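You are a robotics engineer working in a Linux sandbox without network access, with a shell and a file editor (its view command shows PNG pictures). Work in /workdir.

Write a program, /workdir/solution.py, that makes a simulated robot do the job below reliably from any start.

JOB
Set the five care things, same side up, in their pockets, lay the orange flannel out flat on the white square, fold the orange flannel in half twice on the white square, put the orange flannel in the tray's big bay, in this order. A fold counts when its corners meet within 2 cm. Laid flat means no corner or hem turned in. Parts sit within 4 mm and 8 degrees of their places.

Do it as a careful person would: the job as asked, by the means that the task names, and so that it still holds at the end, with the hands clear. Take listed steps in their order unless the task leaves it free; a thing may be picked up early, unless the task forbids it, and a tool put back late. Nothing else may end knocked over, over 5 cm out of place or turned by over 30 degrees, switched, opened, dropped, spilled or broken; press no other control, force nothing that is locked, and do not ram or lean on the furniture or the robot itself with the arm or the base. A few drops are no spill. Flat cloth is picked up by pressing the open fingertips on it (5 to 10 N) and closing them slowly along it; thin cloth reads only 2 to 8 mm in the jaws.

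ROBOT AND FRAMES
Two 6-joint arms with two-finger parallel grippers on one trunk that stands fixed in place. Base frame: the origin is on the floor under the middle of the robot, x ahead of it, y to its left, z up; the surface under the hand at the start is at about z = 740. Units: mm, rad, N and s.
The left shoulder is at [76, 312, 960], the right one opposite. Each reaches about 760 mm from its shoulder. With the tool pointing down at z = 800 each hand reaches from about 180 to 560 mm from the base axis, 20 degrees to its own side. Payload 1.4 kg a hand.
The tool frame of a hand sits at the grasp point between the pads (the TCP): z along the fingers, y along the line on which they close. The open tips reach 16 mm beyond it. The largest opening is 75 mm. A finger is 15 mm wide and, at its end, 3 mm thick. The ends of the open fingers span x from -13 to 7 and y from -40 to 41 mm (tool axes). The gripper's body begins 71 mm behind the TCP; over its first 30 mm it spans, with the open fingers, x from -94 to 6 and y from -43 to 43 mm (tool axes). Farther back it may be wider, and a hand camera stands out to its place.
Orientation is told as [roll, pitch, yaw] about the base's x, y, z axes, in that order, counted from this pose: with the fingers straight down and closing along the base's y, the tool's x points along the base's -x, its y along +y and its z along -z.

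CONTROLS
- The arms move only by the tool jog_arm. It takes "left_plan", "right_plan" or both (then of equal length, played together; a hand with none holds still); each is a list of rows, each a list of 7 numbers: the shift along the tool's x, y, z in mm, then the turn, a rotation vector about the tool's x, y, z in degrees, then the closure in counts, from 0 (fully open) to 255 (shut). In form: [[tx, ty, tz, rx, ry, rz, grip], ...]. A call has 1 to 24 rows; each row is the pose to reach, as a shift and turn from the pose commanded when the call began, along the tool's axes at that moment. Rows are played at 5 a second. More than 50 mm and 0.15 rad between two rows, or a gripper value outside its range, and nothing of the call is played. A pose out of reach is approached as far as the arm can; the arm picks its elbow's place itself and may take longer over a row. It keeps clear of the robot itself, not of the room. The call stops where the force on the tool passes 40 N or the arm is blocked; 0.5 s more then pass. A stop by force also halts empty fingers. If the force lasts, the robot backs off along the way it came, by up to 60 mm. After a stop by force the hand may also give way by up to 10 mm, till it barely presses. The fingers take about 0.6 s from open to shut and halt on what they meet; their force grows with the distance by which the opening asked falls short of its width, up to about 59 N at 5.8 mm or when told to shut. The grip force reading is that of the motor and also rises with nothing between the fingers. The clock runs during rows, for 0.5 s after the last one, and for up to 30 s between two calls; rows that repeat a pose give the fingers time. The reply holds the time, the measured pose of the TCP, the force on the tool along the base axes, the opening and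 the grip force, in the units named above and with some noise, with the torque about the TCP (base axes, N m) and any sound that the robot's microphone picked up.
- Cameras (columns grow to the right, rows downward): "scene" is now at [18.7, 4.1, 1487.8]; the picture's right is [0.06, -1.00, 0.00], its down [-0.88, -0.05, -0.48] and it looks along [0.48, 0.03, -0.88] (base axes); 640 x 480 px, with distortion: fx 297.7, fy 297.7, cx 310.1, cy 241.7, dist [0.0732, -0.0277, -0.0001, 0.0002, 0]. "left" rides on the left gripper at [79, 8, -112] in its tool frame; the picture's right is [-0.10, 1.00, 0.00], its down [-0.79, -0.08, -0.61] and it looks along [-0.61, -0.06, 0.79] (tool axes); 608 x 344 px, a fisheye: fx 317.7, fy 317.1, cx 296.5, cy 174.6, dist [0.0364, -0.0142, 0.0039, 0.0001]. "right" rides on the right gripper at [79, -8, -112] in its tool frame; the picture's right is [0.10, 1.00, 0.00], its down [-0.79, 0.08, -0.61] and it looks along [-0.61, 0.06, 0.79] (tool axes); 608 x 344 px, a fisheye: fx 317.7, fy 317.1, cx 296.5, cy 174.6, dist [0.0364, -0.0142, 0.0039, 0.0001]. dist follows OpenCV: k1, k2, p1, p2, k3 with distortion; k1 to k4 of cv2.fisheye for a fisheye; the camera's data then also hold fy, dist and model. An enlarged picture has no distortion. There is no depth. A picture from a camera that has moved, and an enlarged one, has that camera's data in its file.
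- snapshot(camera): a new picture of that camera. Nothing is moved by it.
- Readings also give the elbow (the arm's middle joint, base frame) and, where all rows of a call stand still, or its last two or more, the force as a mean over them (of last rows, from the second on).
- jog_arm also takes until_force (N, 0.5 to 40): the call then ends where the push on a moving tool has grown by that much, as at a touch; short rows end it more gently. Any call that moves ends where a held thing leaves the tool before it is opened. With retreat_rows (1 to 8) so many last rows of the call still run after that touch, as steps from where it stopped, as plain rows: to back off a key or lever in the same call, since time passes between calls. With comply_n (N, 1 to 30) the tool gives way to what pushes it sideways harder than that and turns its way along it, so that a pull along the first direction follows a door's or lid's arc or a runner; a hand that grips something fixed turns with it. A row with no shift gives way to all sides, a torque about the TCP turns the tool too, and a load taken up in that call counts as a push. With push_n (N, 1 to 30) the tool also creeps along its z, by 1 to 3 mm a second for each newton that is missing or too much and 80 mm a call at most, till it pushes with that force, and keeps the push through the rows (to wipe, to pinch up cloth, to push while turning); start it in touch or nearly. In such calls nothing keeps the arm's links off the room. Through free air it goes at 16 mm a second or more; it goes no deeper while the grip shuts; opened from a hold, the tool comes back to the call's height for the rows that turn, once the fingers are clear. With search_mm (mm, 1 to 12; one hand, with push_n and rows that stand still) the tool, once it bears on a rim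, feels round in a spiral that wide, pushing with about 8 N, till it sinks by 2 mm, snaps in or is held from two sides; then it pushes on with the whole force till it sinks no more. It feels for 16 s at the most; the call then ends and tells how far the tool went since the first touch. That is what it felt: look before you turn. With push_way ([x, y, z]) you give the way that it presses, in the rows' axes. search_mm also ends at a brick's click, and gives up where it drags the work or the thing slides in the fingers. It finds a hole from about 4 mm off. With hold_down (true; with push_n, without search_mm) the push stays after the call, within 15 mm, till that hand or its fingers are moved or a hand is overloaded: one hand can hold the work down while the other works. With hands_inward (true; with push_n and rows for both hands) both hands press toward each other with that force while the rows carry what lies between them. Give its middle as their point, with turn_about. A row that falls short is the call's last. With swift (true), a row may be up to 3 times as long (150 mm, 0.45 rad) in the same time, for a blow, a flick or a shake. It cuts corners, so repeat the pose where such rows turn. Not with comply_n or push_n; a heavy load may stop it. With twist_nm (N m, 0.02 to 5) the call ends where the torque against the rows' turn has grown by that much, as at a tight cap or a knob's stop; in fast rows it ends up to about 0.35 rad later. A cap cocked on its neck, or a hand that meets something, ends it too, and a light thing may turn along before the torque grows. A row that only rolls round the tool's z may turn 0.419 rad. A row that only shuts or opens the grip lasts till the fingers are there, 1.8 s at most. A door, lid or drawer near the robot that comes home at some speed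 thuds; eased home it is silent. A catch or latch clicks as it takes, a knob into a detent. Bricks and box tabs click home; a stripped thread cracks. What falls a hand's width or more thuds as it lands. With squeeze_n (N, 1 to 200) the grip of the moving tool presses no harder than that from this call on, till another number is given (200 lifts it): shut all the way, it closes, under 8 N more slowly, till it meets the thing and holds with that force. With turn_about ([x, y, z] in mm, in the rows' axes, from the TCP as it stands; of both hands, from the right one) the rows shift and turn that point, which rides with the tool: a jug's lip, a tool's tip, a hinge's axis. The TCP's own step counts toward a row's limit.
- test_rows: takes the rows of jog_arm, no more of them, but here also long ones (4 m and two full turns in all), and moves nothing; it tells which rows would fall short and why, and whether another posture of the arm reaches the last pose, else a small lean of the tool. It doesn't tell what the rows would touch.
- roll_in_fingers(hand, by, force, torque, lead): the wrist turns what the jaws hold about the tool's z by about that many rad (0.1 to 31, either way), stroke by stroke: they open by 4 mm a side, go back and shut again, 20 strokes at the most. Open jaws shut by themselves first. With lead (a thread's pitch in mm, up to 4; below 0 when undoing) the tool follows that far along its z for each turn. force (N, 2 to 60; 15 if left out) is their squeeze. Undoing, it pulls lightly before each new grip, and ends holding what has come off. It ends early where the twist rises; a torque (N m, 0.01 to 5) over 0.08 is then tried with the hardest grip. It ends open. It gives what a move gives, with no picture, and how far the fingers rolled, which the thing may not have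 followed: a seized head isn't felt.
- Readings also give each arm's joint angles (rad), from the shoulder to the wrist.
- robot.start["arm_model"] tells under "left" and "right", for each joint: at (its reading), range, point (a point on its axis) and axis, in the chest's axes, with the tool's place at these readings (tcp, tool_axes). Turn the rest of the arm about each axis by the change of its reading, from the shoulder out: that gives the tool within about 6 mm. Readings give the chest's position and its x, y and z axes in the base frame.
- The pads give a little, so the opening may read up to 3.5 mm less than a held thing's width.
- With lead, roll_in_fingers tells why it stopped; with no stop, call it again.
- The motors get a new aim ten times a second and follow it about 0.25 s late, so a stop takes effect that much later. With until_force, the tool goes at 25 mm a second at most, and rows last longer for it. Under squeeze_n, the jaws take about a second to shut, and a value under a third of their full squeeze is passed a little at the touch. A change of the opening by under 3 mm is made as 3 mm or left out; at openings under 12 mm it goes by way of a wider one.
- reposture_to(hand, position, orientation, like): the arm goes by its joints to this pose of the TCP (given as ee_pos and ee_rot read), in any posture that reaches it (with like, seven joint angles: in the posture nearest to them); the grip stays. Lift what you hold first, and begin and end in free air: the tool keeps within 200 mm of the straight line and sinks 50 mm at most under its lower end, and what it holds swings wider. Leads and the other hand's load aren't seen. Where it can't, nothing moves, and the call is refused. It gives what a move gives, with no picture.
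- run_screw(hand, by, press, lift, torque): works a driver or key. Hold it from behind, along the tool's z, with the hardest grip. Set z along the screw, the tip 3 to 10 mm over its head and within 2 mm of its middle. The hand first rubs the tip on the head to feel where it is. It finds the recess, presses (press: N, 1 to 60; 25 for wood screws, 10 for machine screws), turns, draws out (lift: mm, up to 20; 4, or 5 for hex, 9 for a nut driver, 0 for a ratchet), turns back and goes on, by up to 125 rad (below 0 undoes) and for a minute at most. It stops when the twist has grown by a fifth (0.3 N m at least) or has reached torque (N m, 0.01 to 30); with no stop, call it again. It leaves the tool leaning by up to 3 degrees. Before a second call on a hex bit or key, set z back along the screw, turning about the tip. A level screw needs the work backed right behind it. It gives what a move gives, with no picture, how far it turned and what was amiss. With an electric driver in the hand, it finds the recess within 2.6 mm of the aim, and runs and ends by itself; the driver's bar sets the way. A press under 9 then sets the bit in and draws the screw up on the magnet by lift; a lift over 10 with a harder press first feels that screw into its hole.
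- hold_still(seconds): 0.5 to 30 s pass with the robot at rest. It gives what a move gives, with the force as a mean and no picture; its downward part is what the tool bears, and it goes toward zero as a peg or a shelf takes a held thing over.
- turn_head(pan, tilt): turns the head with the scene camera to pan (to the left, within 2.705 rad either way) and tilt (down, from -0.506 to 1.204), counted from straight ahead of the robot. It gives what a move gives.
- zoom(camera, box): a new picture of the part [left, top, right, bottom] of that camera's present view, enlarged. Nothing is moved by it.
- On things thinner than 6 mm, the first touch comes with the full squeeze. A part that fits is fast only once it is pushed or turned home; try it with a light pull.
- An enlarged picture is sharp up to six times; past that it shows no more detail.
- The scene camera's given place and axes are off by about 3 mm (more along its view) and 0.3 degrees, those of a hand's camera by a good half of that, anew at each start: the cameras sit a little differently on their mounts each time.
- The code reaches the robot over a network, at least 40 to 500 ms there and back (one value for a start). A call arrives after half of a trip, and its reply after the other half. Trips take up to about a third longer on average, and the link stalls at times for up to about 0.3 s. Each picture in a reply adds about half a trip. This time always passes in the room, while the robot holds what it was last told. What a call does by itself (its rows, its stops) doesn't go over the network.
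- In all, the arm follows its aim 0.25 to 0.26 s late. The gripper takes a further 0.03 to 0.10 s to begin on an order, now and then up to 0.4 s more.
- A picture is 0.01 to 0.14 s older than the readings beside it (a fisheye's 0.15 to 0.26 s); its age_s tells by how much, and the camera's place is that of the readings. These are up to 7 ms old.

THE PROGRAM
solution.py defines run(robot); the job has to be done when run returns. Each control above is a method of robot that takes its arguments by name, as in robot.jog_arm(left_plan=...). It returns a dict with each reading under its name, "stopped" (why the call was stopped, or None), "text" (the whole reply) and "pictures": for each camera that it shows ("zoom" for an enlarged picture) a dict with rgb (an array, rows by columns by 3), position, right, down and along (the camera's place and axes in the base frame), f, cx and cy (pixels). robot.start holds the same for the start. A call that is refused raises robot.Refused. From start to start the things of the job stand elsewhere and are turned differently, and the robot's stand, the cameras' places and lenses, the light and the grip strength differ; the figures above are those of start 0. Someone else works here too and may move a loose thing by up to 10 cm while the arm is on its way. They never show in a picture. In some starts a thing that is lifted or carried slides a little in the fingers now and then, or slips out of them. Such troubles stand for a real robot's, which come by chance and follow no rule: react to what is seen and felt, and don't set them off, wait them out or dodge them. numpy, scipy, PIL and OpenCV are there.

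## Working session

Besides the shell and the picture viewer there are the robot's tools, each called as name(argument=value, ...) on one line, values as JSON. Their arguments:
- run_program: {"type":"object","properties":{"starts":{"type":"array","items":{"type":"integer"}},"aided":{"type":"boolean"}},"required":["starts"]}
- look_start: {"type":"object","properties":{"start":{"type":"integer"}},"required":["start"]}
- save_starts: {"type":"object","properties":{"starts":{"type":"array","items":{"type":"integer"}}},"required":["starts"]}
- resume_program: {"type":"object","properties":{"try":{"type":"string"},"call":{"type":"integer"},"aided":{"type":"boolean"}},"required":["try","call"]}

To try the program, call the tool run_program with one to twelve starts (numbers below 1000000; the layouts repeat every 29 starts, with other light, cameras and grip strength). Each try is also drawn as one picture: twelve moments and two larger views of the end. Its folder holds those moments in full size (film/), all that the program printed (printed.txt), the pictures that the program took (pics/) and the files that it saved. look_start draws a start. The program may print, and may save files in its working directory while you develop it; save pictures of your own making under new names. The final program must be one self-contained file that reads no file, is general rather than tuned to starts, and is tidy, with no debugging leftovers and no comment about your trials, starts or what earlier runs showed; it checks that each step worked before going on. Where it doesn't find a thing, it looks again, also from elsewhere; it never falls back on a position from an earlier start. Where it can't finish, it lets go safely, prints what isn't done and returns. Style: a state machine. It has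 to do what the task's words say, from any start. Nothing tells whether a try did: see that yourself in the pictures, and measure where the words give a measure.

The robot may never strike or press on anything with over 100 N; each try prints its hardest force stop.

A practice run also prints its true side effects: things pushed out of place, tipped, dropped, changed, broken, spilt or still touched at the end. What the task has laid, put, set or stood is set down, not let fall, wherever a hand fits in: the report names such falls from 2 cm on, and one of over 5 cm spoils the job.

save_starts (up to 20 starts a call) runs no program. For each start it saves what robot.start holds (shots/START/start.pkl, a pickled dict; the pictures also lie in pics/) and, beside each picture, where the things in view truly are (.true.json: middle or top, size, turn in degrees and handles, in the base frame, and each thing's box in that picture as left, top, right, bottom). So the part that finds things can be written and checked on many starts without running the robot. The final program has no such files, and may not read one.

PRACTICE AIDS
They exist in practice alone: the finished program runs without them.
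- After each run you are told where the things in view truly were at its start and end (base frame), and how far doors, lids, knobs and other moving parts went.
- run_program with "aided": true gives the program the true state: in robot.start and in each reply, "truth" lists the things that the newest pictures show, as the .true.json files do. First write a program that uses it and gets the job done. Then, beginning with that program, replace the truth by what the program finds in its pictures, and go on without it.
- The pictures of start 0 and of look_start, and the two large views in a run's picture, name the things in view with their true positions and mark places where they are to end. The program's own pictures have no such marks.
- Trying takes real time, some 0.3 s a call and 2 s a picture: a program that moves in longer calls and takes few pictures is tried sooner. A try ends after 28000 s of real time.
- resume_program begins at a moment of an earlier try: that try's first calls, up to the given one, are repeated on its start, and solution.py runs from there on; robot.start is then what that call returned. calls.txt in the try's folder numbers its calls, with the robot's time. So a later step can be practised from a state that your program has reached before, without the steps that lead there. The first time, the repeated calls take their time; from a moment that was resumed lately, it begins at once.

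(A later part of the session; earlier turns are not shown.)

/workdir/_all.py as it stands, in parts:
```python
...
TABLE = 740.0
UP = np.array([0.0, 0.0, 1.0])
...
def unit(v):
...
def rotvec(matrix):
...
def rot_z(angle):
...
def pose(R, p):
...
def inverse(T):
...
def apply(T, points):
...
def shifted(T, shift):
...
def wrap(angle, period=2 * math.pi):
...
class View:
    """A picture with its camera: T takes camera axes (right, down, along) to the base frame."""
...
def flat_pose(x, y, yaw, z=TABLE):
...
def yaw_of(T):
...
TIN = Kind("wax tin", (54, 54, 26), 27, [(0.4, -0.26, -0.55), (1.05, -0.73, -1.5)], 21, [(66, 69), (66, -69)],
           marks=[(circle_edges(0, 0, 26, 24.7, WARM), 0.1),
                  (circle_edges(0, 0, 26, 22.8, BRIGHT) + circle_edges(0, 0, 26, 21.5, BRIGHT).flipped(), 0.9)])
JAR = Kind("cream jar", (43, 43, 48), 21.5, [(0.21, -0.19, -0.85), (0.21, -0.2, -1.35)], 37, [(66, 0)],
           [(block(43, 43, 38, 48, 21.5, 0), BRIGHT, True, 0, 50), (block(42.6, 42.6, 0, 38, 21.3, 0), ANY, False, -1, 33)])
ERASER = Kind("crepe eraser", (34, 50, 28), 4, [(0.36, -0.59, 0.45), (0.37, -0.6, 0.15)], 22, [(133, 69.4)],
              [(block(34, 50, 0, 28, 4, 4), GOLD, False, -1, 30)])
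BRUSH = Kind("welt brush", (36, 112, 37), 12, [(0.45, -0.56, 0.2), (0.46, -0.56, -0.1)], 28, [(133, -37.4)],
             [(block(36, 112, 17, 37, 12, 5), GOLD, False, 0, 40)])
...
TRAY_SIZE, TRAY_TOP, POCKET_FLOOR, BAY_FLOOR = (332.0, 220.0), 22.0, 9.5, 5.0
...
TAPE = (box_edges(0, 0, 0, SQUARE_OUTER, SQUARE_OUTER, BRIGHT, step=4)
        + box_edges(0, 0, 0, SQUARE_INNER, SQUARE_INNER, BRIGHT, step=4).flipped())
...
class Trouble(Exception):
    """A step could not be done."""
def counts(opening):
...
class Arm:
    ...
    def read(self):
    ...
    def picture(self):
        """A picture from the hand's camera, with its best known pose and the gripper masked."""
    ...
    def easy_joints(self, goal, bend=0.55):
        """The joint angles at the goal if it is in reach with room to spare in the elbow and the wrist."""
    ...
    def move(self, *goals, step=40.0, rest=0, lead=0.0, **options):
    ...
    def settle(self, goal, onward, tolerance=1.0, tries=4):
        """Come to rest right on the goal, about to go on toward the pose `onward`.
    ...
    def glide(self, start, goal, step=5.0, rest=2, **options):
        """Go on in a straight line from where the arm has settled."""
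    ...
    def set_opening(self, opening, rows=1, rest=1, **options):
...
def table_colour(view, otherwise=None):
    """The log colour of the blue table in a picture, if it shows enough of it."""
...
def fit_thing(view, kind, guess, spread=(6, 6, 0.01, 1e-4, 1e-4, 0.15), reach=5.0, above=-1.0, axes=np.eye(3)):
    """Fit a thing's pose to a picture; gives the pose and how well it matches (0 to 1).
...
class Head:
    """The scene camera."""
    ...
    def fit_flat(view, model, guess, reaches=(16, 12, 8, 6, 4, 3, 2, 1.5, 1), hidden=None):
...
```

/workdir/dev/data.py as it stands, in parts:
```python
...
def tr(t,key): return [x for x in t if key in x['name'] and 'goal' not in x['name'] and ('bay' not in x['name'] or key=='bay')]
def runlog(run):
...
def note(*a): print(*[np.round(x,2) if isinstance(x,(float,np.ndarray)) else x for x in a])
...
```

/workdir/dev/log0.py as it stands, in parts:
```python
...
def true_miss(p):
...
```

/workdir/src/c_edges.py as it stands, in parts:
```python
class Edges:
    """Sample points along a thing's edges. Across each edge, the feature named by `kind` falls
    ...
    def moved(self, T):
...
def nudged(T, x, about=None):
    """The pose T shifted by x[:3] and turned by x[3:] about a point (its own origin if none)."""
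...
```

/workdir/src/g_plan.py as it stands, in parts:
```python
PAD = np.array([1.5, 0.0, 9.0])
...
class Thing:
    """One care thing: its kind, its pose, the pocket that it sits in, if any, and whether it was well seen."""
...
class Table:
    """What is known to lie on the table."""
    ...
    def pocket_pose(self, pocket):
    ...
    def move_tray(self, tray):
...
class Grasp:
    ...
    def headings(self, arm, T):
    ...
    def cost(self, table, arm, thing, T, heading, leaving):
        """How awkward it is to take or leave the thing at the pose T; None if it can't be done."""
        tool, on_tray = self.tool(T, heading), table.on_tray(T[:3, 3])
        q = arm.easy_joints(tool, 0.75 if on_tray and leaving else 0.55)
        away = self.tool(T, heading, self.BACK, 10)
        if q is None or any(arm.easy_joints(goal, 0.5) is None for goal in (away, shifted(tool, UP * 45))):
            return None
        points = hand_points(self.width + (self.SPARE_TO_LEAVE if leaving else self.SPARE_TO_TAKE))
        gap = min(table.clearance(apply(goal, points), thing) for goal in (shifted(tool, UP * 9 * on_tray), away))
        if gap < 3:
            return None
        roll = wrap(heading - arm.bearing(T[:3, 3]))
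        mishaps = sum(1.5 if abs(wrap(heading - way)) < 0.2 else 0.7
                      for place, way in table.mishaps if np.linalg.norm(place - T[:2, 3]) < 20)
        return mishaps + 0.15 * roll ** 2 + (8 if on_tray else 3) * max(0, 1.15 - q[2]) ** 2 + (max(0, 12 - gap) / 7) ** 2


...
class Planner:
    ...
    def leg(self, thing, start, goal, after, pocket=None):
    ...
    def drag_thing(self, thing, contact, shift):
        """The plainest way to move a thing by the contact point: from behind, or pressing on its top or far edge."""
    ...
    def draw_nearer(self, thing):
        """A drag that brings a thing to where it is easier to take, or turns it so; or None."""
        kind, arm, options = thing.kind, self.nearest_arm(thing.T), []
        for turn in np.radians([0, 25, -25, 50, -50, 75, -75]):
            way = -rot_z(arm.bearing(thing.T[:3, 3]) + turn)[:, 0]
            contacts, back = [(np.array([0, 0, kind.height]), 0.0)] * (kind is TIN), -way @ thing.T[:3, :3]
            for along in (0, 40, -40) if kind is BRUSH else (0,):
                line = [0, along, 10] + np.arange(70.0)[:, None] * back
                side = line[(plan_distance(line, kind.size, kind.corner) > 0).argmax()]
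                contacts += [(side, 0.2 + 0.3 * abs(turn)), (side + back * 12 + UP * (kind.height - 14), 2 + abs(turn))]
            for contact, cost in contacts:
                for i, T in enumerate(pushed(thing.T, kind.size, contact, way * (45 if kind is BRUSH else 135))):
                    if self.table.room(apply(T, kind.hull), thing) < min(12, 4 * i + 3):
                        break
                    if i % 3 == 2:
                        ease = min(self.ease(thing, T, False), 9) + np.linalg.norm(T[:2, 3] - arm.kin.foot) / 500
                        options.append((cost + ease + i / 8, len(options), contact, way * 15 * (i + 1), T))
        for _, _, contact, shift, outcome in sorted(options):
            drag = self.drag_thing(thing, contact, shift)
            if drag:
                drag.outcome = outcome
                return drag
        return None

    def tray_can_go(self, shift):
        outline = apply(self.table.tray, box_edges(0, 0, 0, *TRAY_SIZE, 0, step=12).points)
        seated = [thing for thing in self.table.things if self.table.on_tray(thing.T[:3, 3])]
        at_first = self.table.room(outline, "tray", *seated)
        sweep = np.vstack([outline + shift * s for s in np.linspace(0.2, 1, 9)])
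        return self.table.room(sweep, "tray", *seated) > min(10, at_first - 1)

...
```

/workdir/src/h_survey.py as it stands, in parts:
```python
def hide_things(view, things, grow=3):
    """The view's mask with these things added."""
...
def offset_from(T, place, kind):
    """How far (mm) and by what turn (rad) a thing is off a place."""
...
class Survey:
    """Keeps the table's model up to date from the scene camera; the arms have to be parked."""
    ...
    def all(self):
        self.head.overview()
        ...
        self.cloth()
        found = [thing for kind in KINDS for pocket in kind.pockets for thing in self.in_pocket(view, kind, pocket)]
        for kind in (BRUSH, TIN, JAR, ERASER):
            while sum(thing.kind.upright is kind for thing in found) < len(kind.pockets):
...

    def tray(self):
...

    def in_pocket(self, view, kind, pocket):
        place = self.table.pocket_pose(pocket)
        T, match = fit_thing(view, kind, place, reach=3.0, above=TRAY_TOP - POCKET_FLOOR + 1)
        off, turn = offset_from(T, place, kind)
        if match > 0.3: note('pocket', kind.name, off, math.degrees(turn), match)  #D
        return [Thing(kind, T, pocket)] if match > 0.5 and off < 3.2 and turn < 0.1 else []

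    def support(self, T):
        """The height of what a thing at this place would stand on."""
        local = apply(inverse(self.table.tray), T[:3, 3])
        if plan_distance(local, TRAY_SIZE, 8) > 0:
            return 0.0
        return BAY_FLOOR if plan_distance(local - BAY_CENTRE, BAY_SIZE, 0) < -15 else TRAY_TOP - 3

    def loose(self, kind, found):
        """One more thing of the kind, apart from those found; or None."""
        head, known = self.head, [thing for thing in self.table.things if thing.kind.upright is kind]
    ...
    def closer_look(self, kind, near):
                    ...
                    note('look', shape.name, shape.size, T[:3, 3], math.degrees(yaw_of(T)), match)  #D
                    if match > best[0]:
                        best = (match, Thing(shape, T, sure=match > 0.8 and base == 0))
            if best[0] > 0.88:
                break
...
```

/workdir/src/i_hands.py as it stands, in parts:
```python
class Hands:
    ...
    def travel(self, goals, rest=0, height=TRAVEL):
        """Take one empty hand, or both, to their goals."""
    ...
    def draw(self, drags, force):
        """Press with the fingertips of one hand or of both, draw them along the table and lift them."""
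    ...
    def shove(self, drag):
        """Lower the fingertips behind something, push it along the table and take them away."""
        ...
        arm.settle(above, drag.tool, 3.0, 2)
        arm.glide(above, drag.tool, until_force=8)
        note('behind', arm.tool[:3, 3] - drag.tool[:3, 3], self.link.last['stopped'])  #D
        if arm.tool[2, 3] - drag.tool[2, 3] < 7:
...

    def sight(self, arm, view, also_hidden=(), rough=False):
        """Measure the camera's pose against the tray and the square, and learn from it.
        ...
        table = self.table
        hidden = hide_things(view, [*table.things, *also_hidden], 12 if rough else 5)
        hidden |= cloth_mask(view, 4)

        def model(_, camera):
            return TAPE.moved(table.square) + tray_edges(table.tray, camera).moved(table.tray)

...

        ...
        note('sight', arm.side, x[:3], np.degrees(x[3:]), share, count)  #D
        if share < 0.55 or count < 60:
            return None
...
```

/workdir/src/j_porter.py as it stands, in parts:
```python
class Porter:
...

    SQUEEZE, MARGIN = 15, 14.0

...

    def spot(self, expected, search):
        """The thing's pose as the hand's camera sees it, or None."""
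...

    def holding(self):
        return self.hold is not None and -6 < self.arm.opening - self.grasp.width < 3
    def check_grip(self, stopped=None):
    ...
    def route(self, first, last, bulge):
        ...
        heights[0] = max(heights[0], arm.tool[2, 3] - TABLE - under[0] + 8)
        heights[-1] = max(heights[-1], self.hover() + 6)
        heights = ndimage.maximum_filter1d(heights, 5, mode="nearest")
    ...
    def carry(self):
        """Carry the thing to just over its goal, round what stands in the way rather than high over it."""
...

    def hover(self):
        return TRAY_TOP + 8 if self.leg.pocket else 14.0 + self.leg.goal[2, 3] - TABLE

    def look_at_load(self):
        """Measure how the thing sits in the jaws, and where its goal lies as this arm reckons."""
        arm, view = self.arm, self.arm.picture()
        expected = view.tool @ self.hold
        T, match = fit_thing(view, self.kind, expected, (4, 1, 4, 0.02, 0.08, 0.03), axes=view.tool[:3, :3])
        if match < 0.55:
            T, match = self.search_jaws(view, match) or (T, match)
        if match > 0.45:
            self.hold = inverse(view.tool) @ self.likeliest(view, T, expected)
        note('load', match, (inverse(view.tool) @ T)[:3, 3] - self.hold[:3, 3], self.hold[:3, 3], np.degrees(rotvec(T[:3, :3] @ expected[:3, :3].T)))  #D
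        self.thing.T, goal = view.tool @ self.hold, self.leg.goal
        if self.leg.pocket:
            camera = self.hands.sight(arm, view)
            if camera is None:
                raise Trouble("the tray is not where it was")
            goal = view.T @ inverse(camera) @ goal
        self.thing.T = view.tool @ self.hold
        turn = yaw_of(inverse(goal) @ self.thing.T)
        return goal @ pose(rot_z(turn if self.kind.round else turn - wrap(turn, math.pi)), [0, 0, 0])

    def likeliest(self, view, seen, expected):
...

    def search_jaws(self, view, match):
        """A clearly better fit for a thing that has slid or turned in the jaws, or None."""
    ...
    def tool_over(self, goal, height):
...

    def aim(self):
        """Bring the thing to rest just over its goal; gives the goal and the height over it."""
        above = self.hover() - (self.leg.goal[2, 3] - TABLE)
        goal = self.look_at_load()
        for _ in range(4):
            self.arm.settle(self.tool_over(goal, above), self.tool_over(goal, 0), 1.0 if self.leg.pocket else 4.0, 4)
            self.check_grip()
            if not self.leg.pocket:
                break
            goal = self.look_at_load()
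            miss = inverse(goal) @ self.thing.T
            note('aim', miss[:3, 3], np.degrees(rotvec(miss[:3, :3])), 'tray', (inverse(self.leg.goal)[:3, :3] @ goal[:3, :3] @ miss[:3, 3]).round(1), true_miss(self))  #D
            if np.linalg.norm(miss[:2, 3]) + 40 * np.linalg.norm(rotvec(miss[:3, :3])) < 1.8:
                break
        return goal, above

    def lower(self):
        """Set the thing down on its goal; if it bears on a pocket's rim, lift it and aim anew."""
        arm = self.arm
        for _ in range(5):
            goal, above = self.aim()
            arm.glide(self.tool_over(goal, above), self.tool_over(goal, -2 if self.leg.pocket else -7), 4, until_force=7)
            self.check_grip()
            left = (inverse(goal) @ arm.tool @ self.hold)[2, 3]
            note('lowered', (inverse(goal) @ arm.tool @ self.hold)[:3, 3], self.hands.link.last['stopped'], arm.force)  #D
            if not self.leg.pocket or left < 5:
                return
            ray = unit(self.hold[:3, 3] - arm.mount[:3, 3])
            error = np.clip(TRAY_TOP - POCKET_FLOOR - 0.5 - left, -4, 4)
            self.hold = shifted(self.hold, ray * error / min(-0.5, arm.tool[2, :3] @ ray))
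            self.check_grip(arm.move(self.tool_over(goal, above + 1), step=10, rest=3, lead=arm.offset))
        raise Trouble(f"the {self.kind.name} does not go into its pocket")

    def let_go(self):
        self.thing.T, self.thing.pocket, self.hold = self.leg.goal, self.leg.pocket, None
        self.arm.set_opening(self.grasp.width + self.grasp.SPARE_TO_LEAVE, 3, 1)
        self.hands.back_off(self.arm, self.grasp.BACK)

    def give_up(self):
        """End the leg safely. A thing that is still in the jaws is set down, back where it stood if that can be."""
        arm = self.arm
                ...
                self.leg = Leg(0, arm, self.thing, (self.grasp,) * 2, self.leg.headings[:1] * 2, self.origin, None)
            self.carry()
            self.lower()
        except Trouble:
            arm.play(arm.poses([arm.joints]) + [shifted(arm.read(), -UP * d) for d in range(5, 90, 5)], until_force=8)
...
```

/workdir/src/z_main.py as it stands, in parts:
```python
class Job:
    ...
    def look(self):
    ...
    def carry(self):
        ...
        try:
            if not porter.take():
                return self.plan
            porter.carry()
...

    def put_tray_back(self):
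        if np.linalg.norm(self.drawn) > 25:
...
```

```bash
cd /workdir && python3 - <<'EOF'
p='/workdir/src/j_porter.py'; s=open(p).read()
a=s.index('    def spot('); b=s.index('    def holding')
s=s[:a]+'''    def spot(self):
        """The thing's pose as this arm reckons, from the hand's camera; it has to be near where it was seen before."""
        view, known = self.arm.picture(), self.origin
        lean = 0.12 if known[2, 3] - TABLE > 8 else 0.012
        T, match = fit_thing(view, self.kind, known, (6, 6, 4, lean, lean, 0.15), 7.0)
        T = self.at_likely_distance(view, T, known, [1, 1, 3])
        off, turn = offset_from(T, known, self.kind)
        note('spot', self.kind.name, (T[:3, 3] - known[:3, 3]).round(1), turn, match)  #D
        if match < 0.5 or off > 15 or turn > 0.25:
            raise Trouble(f"the {self.kind.name} is not where it was")
        return T

    def at_likely_distance(self, view, seen, expected, weight):
        """A picture tells the direction to a thing well, but not its distance: take the one nearest to what was expected."""
        middle = [0, 0, self.grasp.height]
        ray = unit(apply(seen, middle) - view.T[:3, 3])
        pull = np.multiply(weight, ray)
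        return shifted(seen, ray * (pull @ (apply(expected, middle) - apply(seen, middle))) / (pull @ ray))

    def take(self):
        """Close the jaws on the thing."""
        arm, grasp = self.arm, self.grasp
        self.thing.sure = False
        arm.grip = counts(grasp.width + grasp.SPARE_TO_TAKE)
        away = grasp.tool(self.origin, self.heading, grasp.BACK, 10)
        self.hands.travel({arm: away})
        arm.settle(away, grasp.tool(self.origin, self.heading), 4.0, 1)
        seen = self.spot()
        self.heading += 0 if self.kind.round else wrap(yaw_of(seen) - yaw_of(self.origin), math.pi)
        near = grasp.tool(seen, self.heading, grasp.BACK * 0.7, 4)
        arm.settle(near, grasp.tool(seen, self.heading), 2.0, 3)
        seen = self.spot()
        tool = grasp.tool(seen, self.heading)
        arm.glide(near, tool, until_force=14)
        note('at grasp', (inverse(tool) @ arm.tool)[:3, 3], self.hands.link.last['stopped'])  #D
        if np.linalg.norm(arm.tool[:3, 3] - tool[:3, 3]) > 6:
            raise Trouble(f"the fingers did not get round the {self.kind.name}")
        arm.set_opening(0, 3, 5, squeeze_n=self.SQUEEZE)
        self.hold = self.squared(inverse(arm.tool) @ seen)
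        note('closed', arm.opening, self.hands.link.last[arm.side + '_grasp_force'], self.hold[:3, 3])  #D
        self.check_grip()

    def squared(self, hold):
        """The pose in the jaws of a thing that they have centred and lined up with their pads."""
        closing = np.array([0.0, 1.0, 0.0])
        side = unit(closing - hold[:3, 2] * hold[1, 2]) if self.kind.round else hold[:3, self.grasp.across]
        hold = nudged(hold, [0, 0, 0, *np.cross(side, closing * np.sign(side[1]))], PAD)
        return shifted(hold, -closing * hold[1, 3])

'''+s[b:]
a=s.index('    def look_at_load'); b=s.index('    def search_jaws')
s=s[:a]+'''    def look_at_load(self):
        """Measure how the thing sits in the jaws, and give its goal as this arm reckons."""
        arm, view = self.arm, self.arm.picture()
        expected = view.tool @ self.hold
        T, match = fit_thing(view, self.kind, expected, (4, 1, 4, 0.02, 0.08, 0.03), axes=view.tool[:3, :3])
        if match < 0.55:
            T, match = self.search_jaws(view, match) or (T, match)
        note('load', match, (inverse(view.tool) @ T)[:3, 3] - self.hold[:3, 3], np.degrees(rotvec(T[:3, :3] @ expected[:3, :3].T)))  #D
        if match > 0.45:
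            if np.linalg.norm(np.cross(T[:3, 2], expected[:3, 2])) < 0.07:
                T = nudged(T, [0, 0, 0, *rotvec(expected[:3, :3] @ T[:3, :3].T)], apply(T, [0, 0, self.grasp.height]))
            self.hold = inverse(view.tool) @ self.at_likely_distance(view, T, expected, [1, 1, 0.15])
        self.thing.T, goal = view.tool @ self.hold, self.leg.goal
        if self.leg.pocket:
            goal = view.T @ inverse(self.hands.sight_tray(arm, view)) @ goal
        self.thing.T = view.tool @ self.hold
        turn = yaw_of(inverse(goal) @ self.thing.T)
        return goal @ pose(rot_z(turn if self.kind.round else turn - wrap(turn, math.pi)), [0, 0, 0])

'''+s[b:]
a=s.index('    def aim(self)'); b=s.index('    def let_go')
s=s[:a]+'''    def aim(self):
        """Bring the thing to rest just over its pocket; gives the pocket's pose."""
        goal = self.look_at_load()
        for _ in range(4):
            self.arm.settle(self.tool_over(goal, self.OVER_POCKET), self.tool_over(goal, 0))
            self.check_grip()
            goal = self.look_at_load()
            miss = inverse(goal) @ self.thing.T
            note('aim', miss[:3, 3], np.degrees(rotvec(miss[:3, :3])), 'tray', (inverse(self.leg.goal)[:3, :3] @ goal[:3, :3] @ miss[:3, 3]).round(1), true_miss(self))  #D
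            if np.linalg.norm(miss[:2, 3]) + 40 * np.linalg.norm(rotvec(miss[:3, :3])) < 1.8:
                break
        return goal

    def seat(self):
        """Lower the thing into its pocket; if it bears on the rim, lift it and aim anew."""
        arm = self.arm
        for _ in range(5):
            goal = self.aim()
            arm.glide(self.tool_over(goal, self.OVER_POCKET), self.tool_over(goal, -2), 4, until_force=7)
            self.check_grip()
            left = (inverse(goal) @ arm.tool @ self.hold)[2, 3]
            note('lowered', (inverse(goal) @ arm.tool @ self.hold)[:3, 3], self.hands.link.last['stopped'], arm.force)  #D
            if left < 5:
                return
            ray = unit(self.hold[:3, 3] - arm.mount[:3, 3])
            error = np.clip(TRAY_TOP - POCKET_FLOOR - 0.5 - left, -4, 4)
            self.hold = shifted(self.hold, ray * error / min(-0.5, arm.tool[2, :3] @ ray))
            self.check_grip(arm.move(self.tool_over(goal, self.OVER_POCKET + 2), step=10, rest=3, lead=arm.offset))
        raise Trouble(f"the {self.kind.name} does not go into its pocket")

    def set_down(self):
        """Lower the thing onto the table: upright, if the hand can be turned so."""
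        arm = self.arm
        over = self.tool_over(self.look_at_load(), self.MARGIN)
        if arm.easy_joints(shifted(over, -UP * 21), 0.35) is None:
            over = shifted(arm.tool, UP * (self.leg.goal[2, 3] + self.MARGIN - self.thing.T[2, 3]))
        arm.settle(over, shifted(over, -UP * 10), 4.0, 2)
        arm.glide(over, shifted(over, -UP * (self.MARGIN + 7)), 4, until_force=7)
        self.check_grip()

    def run(self):
        self.take()
        self.carry()
        if self.leg.pocket:
            self.seat()
        else:
            self.set_down()
        self.let_go()

'''+s[b:]
s=s.replace("            self.carry()\n            self.lower()\n","            self.carry()\n            self.set_down()\n")
s=s.replace('''    def hover(self):
        return TRAY_TOP + 8 if self.leg.pocket else 14.0 + self.leg.goal[2, 3] - TABLE

''','')
s=s.replace("heights[-1] = max(heights[-1], self.hover() + 6)","heights[-1] = max(heights[-1], self.leg.goal[2, 3] - TABLE + (self.OVER_POCKET + 6 if self.leg.pocket else self.MARGIN))")
s=s.replace("SQUEEZE, MARGIN = 15, 14.0","SQUEEZE, MARGIN, OVER_POCKET = 24, 14.0, TRAY_TOP - POCKET_FLOOR + 7")
open(p,'w').write(s)

p='/workdir/src/i_hands.py'; s=open(p).read()
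s=s.replace('''    def sight(self, arm, view, also_hidden=(), rough=False):''','''    def sight_tray(self, arm, view):
        camera = self.sight(arm, view, Edges())
        if camera is None:
            raise Trouble("the tray is not where it was")
        return camera

    def sight(self, arm, view, tape=TAPE, rough=False):''')
s=s.replace("hide_things(view, [*table.things, *also_hidden], 12","hide_things(view, table.things, 12")
s=s.replace("return TAPE.moved(table.square)","return tape.moved(table.square)")
s=s.replace("if share < 0.55 or count < 60:","if share < (0.55 if len(tape) else 0.4) or count < 60:")
s=s.replace('''        arm.glide(above, drag.tool, until_force=8)
''','''        view = arm.picture()
        if drag.thing is None:
            self.sight_tray(arm, view)
        elif fit_thing(view, drag.thing.kind, drag.thing.T, (6, 6, 4, 0.02, 0.02, 0.15), 7.0)[1] < 0.3:
            raise Trouble(f"the {drag.thing.kind.name} is not where it was")
        arm.glide(above, drag.tool, until_force=8)
''')
open(p,'w').write(s)

p='/workdir/src/h_survey.py'; s=open(p).read()
a=s.index('    def in_pocket'); b=s.index('    def support')
s=s[:a]+'''    def in_pocket(self, view, kind, pocket):
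        """The thing at a pocket, if there is one: seated, or caught on the rim."""
        place, rim = self.table.pocket_pose(pocket), TRAY_TOP - POCKET_FLOOR
        T, match = fit_thing(view, kind, place, reach=3.0, above=rim + 1)
        off, turn = offset_from(T, place, kind)
        if match > 0.3: note('pocket', kind.name, off, math.degrees(turn), match)  #D
        if match > 0.7 and off < 3.2 and turn < 0.1:
            return [Thing(kind, T, pocket)]
        caught = [place @ nudged(np.eye(4), [*way * 2, rim / 2, *way[::-1] * [1, -1] * rim / kind.size[1::-1], 0])
                  for way in np.array([[1, 0], [-1, 0], [0, 1], [0, -1]])] + [shifted(place, UP * rim)]
        fits = [fit_thing(view, kind, guess, (3, 3, 1.5, 0.05, 0.05, 0.1), 4.0, rim) for guess in caught] if match > 0.25 else []
        if fits: note('caught', [(offset_from(T, place, kind)[0].round(1), round(m, 2)) for T, m in fits])  #D
        T, match = max(fits, key=lambda fit: fit[1] - offset_from(fit[0], place, kind)[0] / 40, default=(None, 0))
        return [Thing(kind, T)] if match > 0.7 else []

'''+s[b:]
s=s.replace('''                    if match > best[0]:
                        best = (match, Thing(shape, T, sure=match > 0.8 and base == 0))
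            if best[0] > 0.88:''','''                    match -= 0 if shape is kind else 0.1
                    if match > best[0]:
                        best = (match, Thing(shape, T, sure=match > 0.8 and base == 0))
            if best[0] > 0.88:''')
s=s.replace('''        for kind in (BRUSH, TIN, JAR, ERASER):''','''        for kind in (BRUSH, TIN, JAR, ERASER):''')
open(p,'w').write(s)

p='/workdir/src/g_plan.py'; s=open(p).read()
s=s.replace("[(np.array([0, 0, kind.height]), 0.0)] * (kind is TIN)","[(np.array([0, 0, kind.height]), 4.0)] * (kind is TIN)")
old=s[s.index('        for _, _, contact, shift, outcome in sorted(options):'):s.index('    def tray_can_go')]
s=s.replace(old,'''        drags = ((self.drag_thing(thing, contact, shift), outcome) for _, _, contact, shift, outcome in sorted(options))
        failed = sum(np.linalg.norm(place - thing.T[:2, 3]) < 20 for place, way in self.table.mishaps if way is None)
        drags = list(itertools.islice((pair for pair in drags if pair[0]), 3 * failed + 1))
        if not drags or failed > 3:
            return None
        drag, drag.outcome = drags[-1]
        return drag

''')
s=s.replace("for place, way in table.mishaps if np.linalg.norm(place - T[:2, 3]) < 20)","for place, way in table.mishaps if way is not None and np.linalg.norm(place - T[:2, 3]) < 20)")
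open(p,'w').write(s)

p='/workdir/src/z_main.py'; s=open(p).read()
a=s.index('        try:\n            if not porter.take'); b=s.index('    def put_tray_back')
s=s[:a]+'''        try:
            porter.run()
        except Trouble as trouble:
            note('TROUBLE', trouble)  #D
            if porter.hold is None:
                self.table.mishaps.append((porter.origin[:2, 3], leg.headings[0]))
            porter.give_up()
        return self.look

    def drag(self):
        drag, table = self.step, self.table
        note('DRAG', drag.thing and drag.thing.kind.name, drag.on_top, drag.arm.side, drag.tool[:3, 3], drag.tool[:3, 2], drag.shift, drag.outcome[:2, 3])  #D
        if drag.thing:
            table.mishaps.append((drag.thing.T[:2, 3], None))
            drag.thing.sure = False
        try:
            if drag.on_top:
                self.hands.draw([drag], 5)
            else:
                self.hands.shove(drag)
        except Trouble as trouble:
            note('TROUBLE', trouble)  #D
            return self.look
        if drag.thing:
            drag.thing.T = drag.outcome
            return self.look
        before = table.tray
        table.move_tray(drag.outcome)
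        self.look()
        self.drawn += table.tray[:3, 3] - before[:3, 3]
        return self.plan

'''+s[b:]
open(p,'w').write(s)
EOF
grep -n "def nudged" -A5 src/c_edges.py; cat > dev/l4.py <<'EOF'
exec(open('/workdir/dev/data.py').read())
st,P=runlog('045_start4'); z=[p for p in P if p['cam']=='zoom'][9]; w=View([p for p in P if p['cam']=='scene'][0]['pic'])
v=View(z['pic']); v.table=table_colour(w); t=tr(z['truth'],'tray')[0]
T,sh=Head.fit_flat(v,tray_edges,flat_pose(*t['centre'][:2],math.radians(t['yaw']))); tb=Table(T,None); s=Survey(None,tb)
for th in s.in_pocket(v,ERASER,ERASER.pockets[0]): print((inverse(tb.pocket_pose(ERASER.pockets[0]))@th.T).round(2))
EOF
python3 dev/l4.py
```

```text
170:def nudged(T, x, about=None):
171-    """The pose T shifted by x[:3] and turned by x[3:] about a point (its own origin if none)."""
172-    about = T[:3, 3] if about is None else about
173-    R = rot(x[3:6])
174-    return pose(R @ T[:3, :3], about + R @ (T[:3, 3] - about) + x[:3])
```

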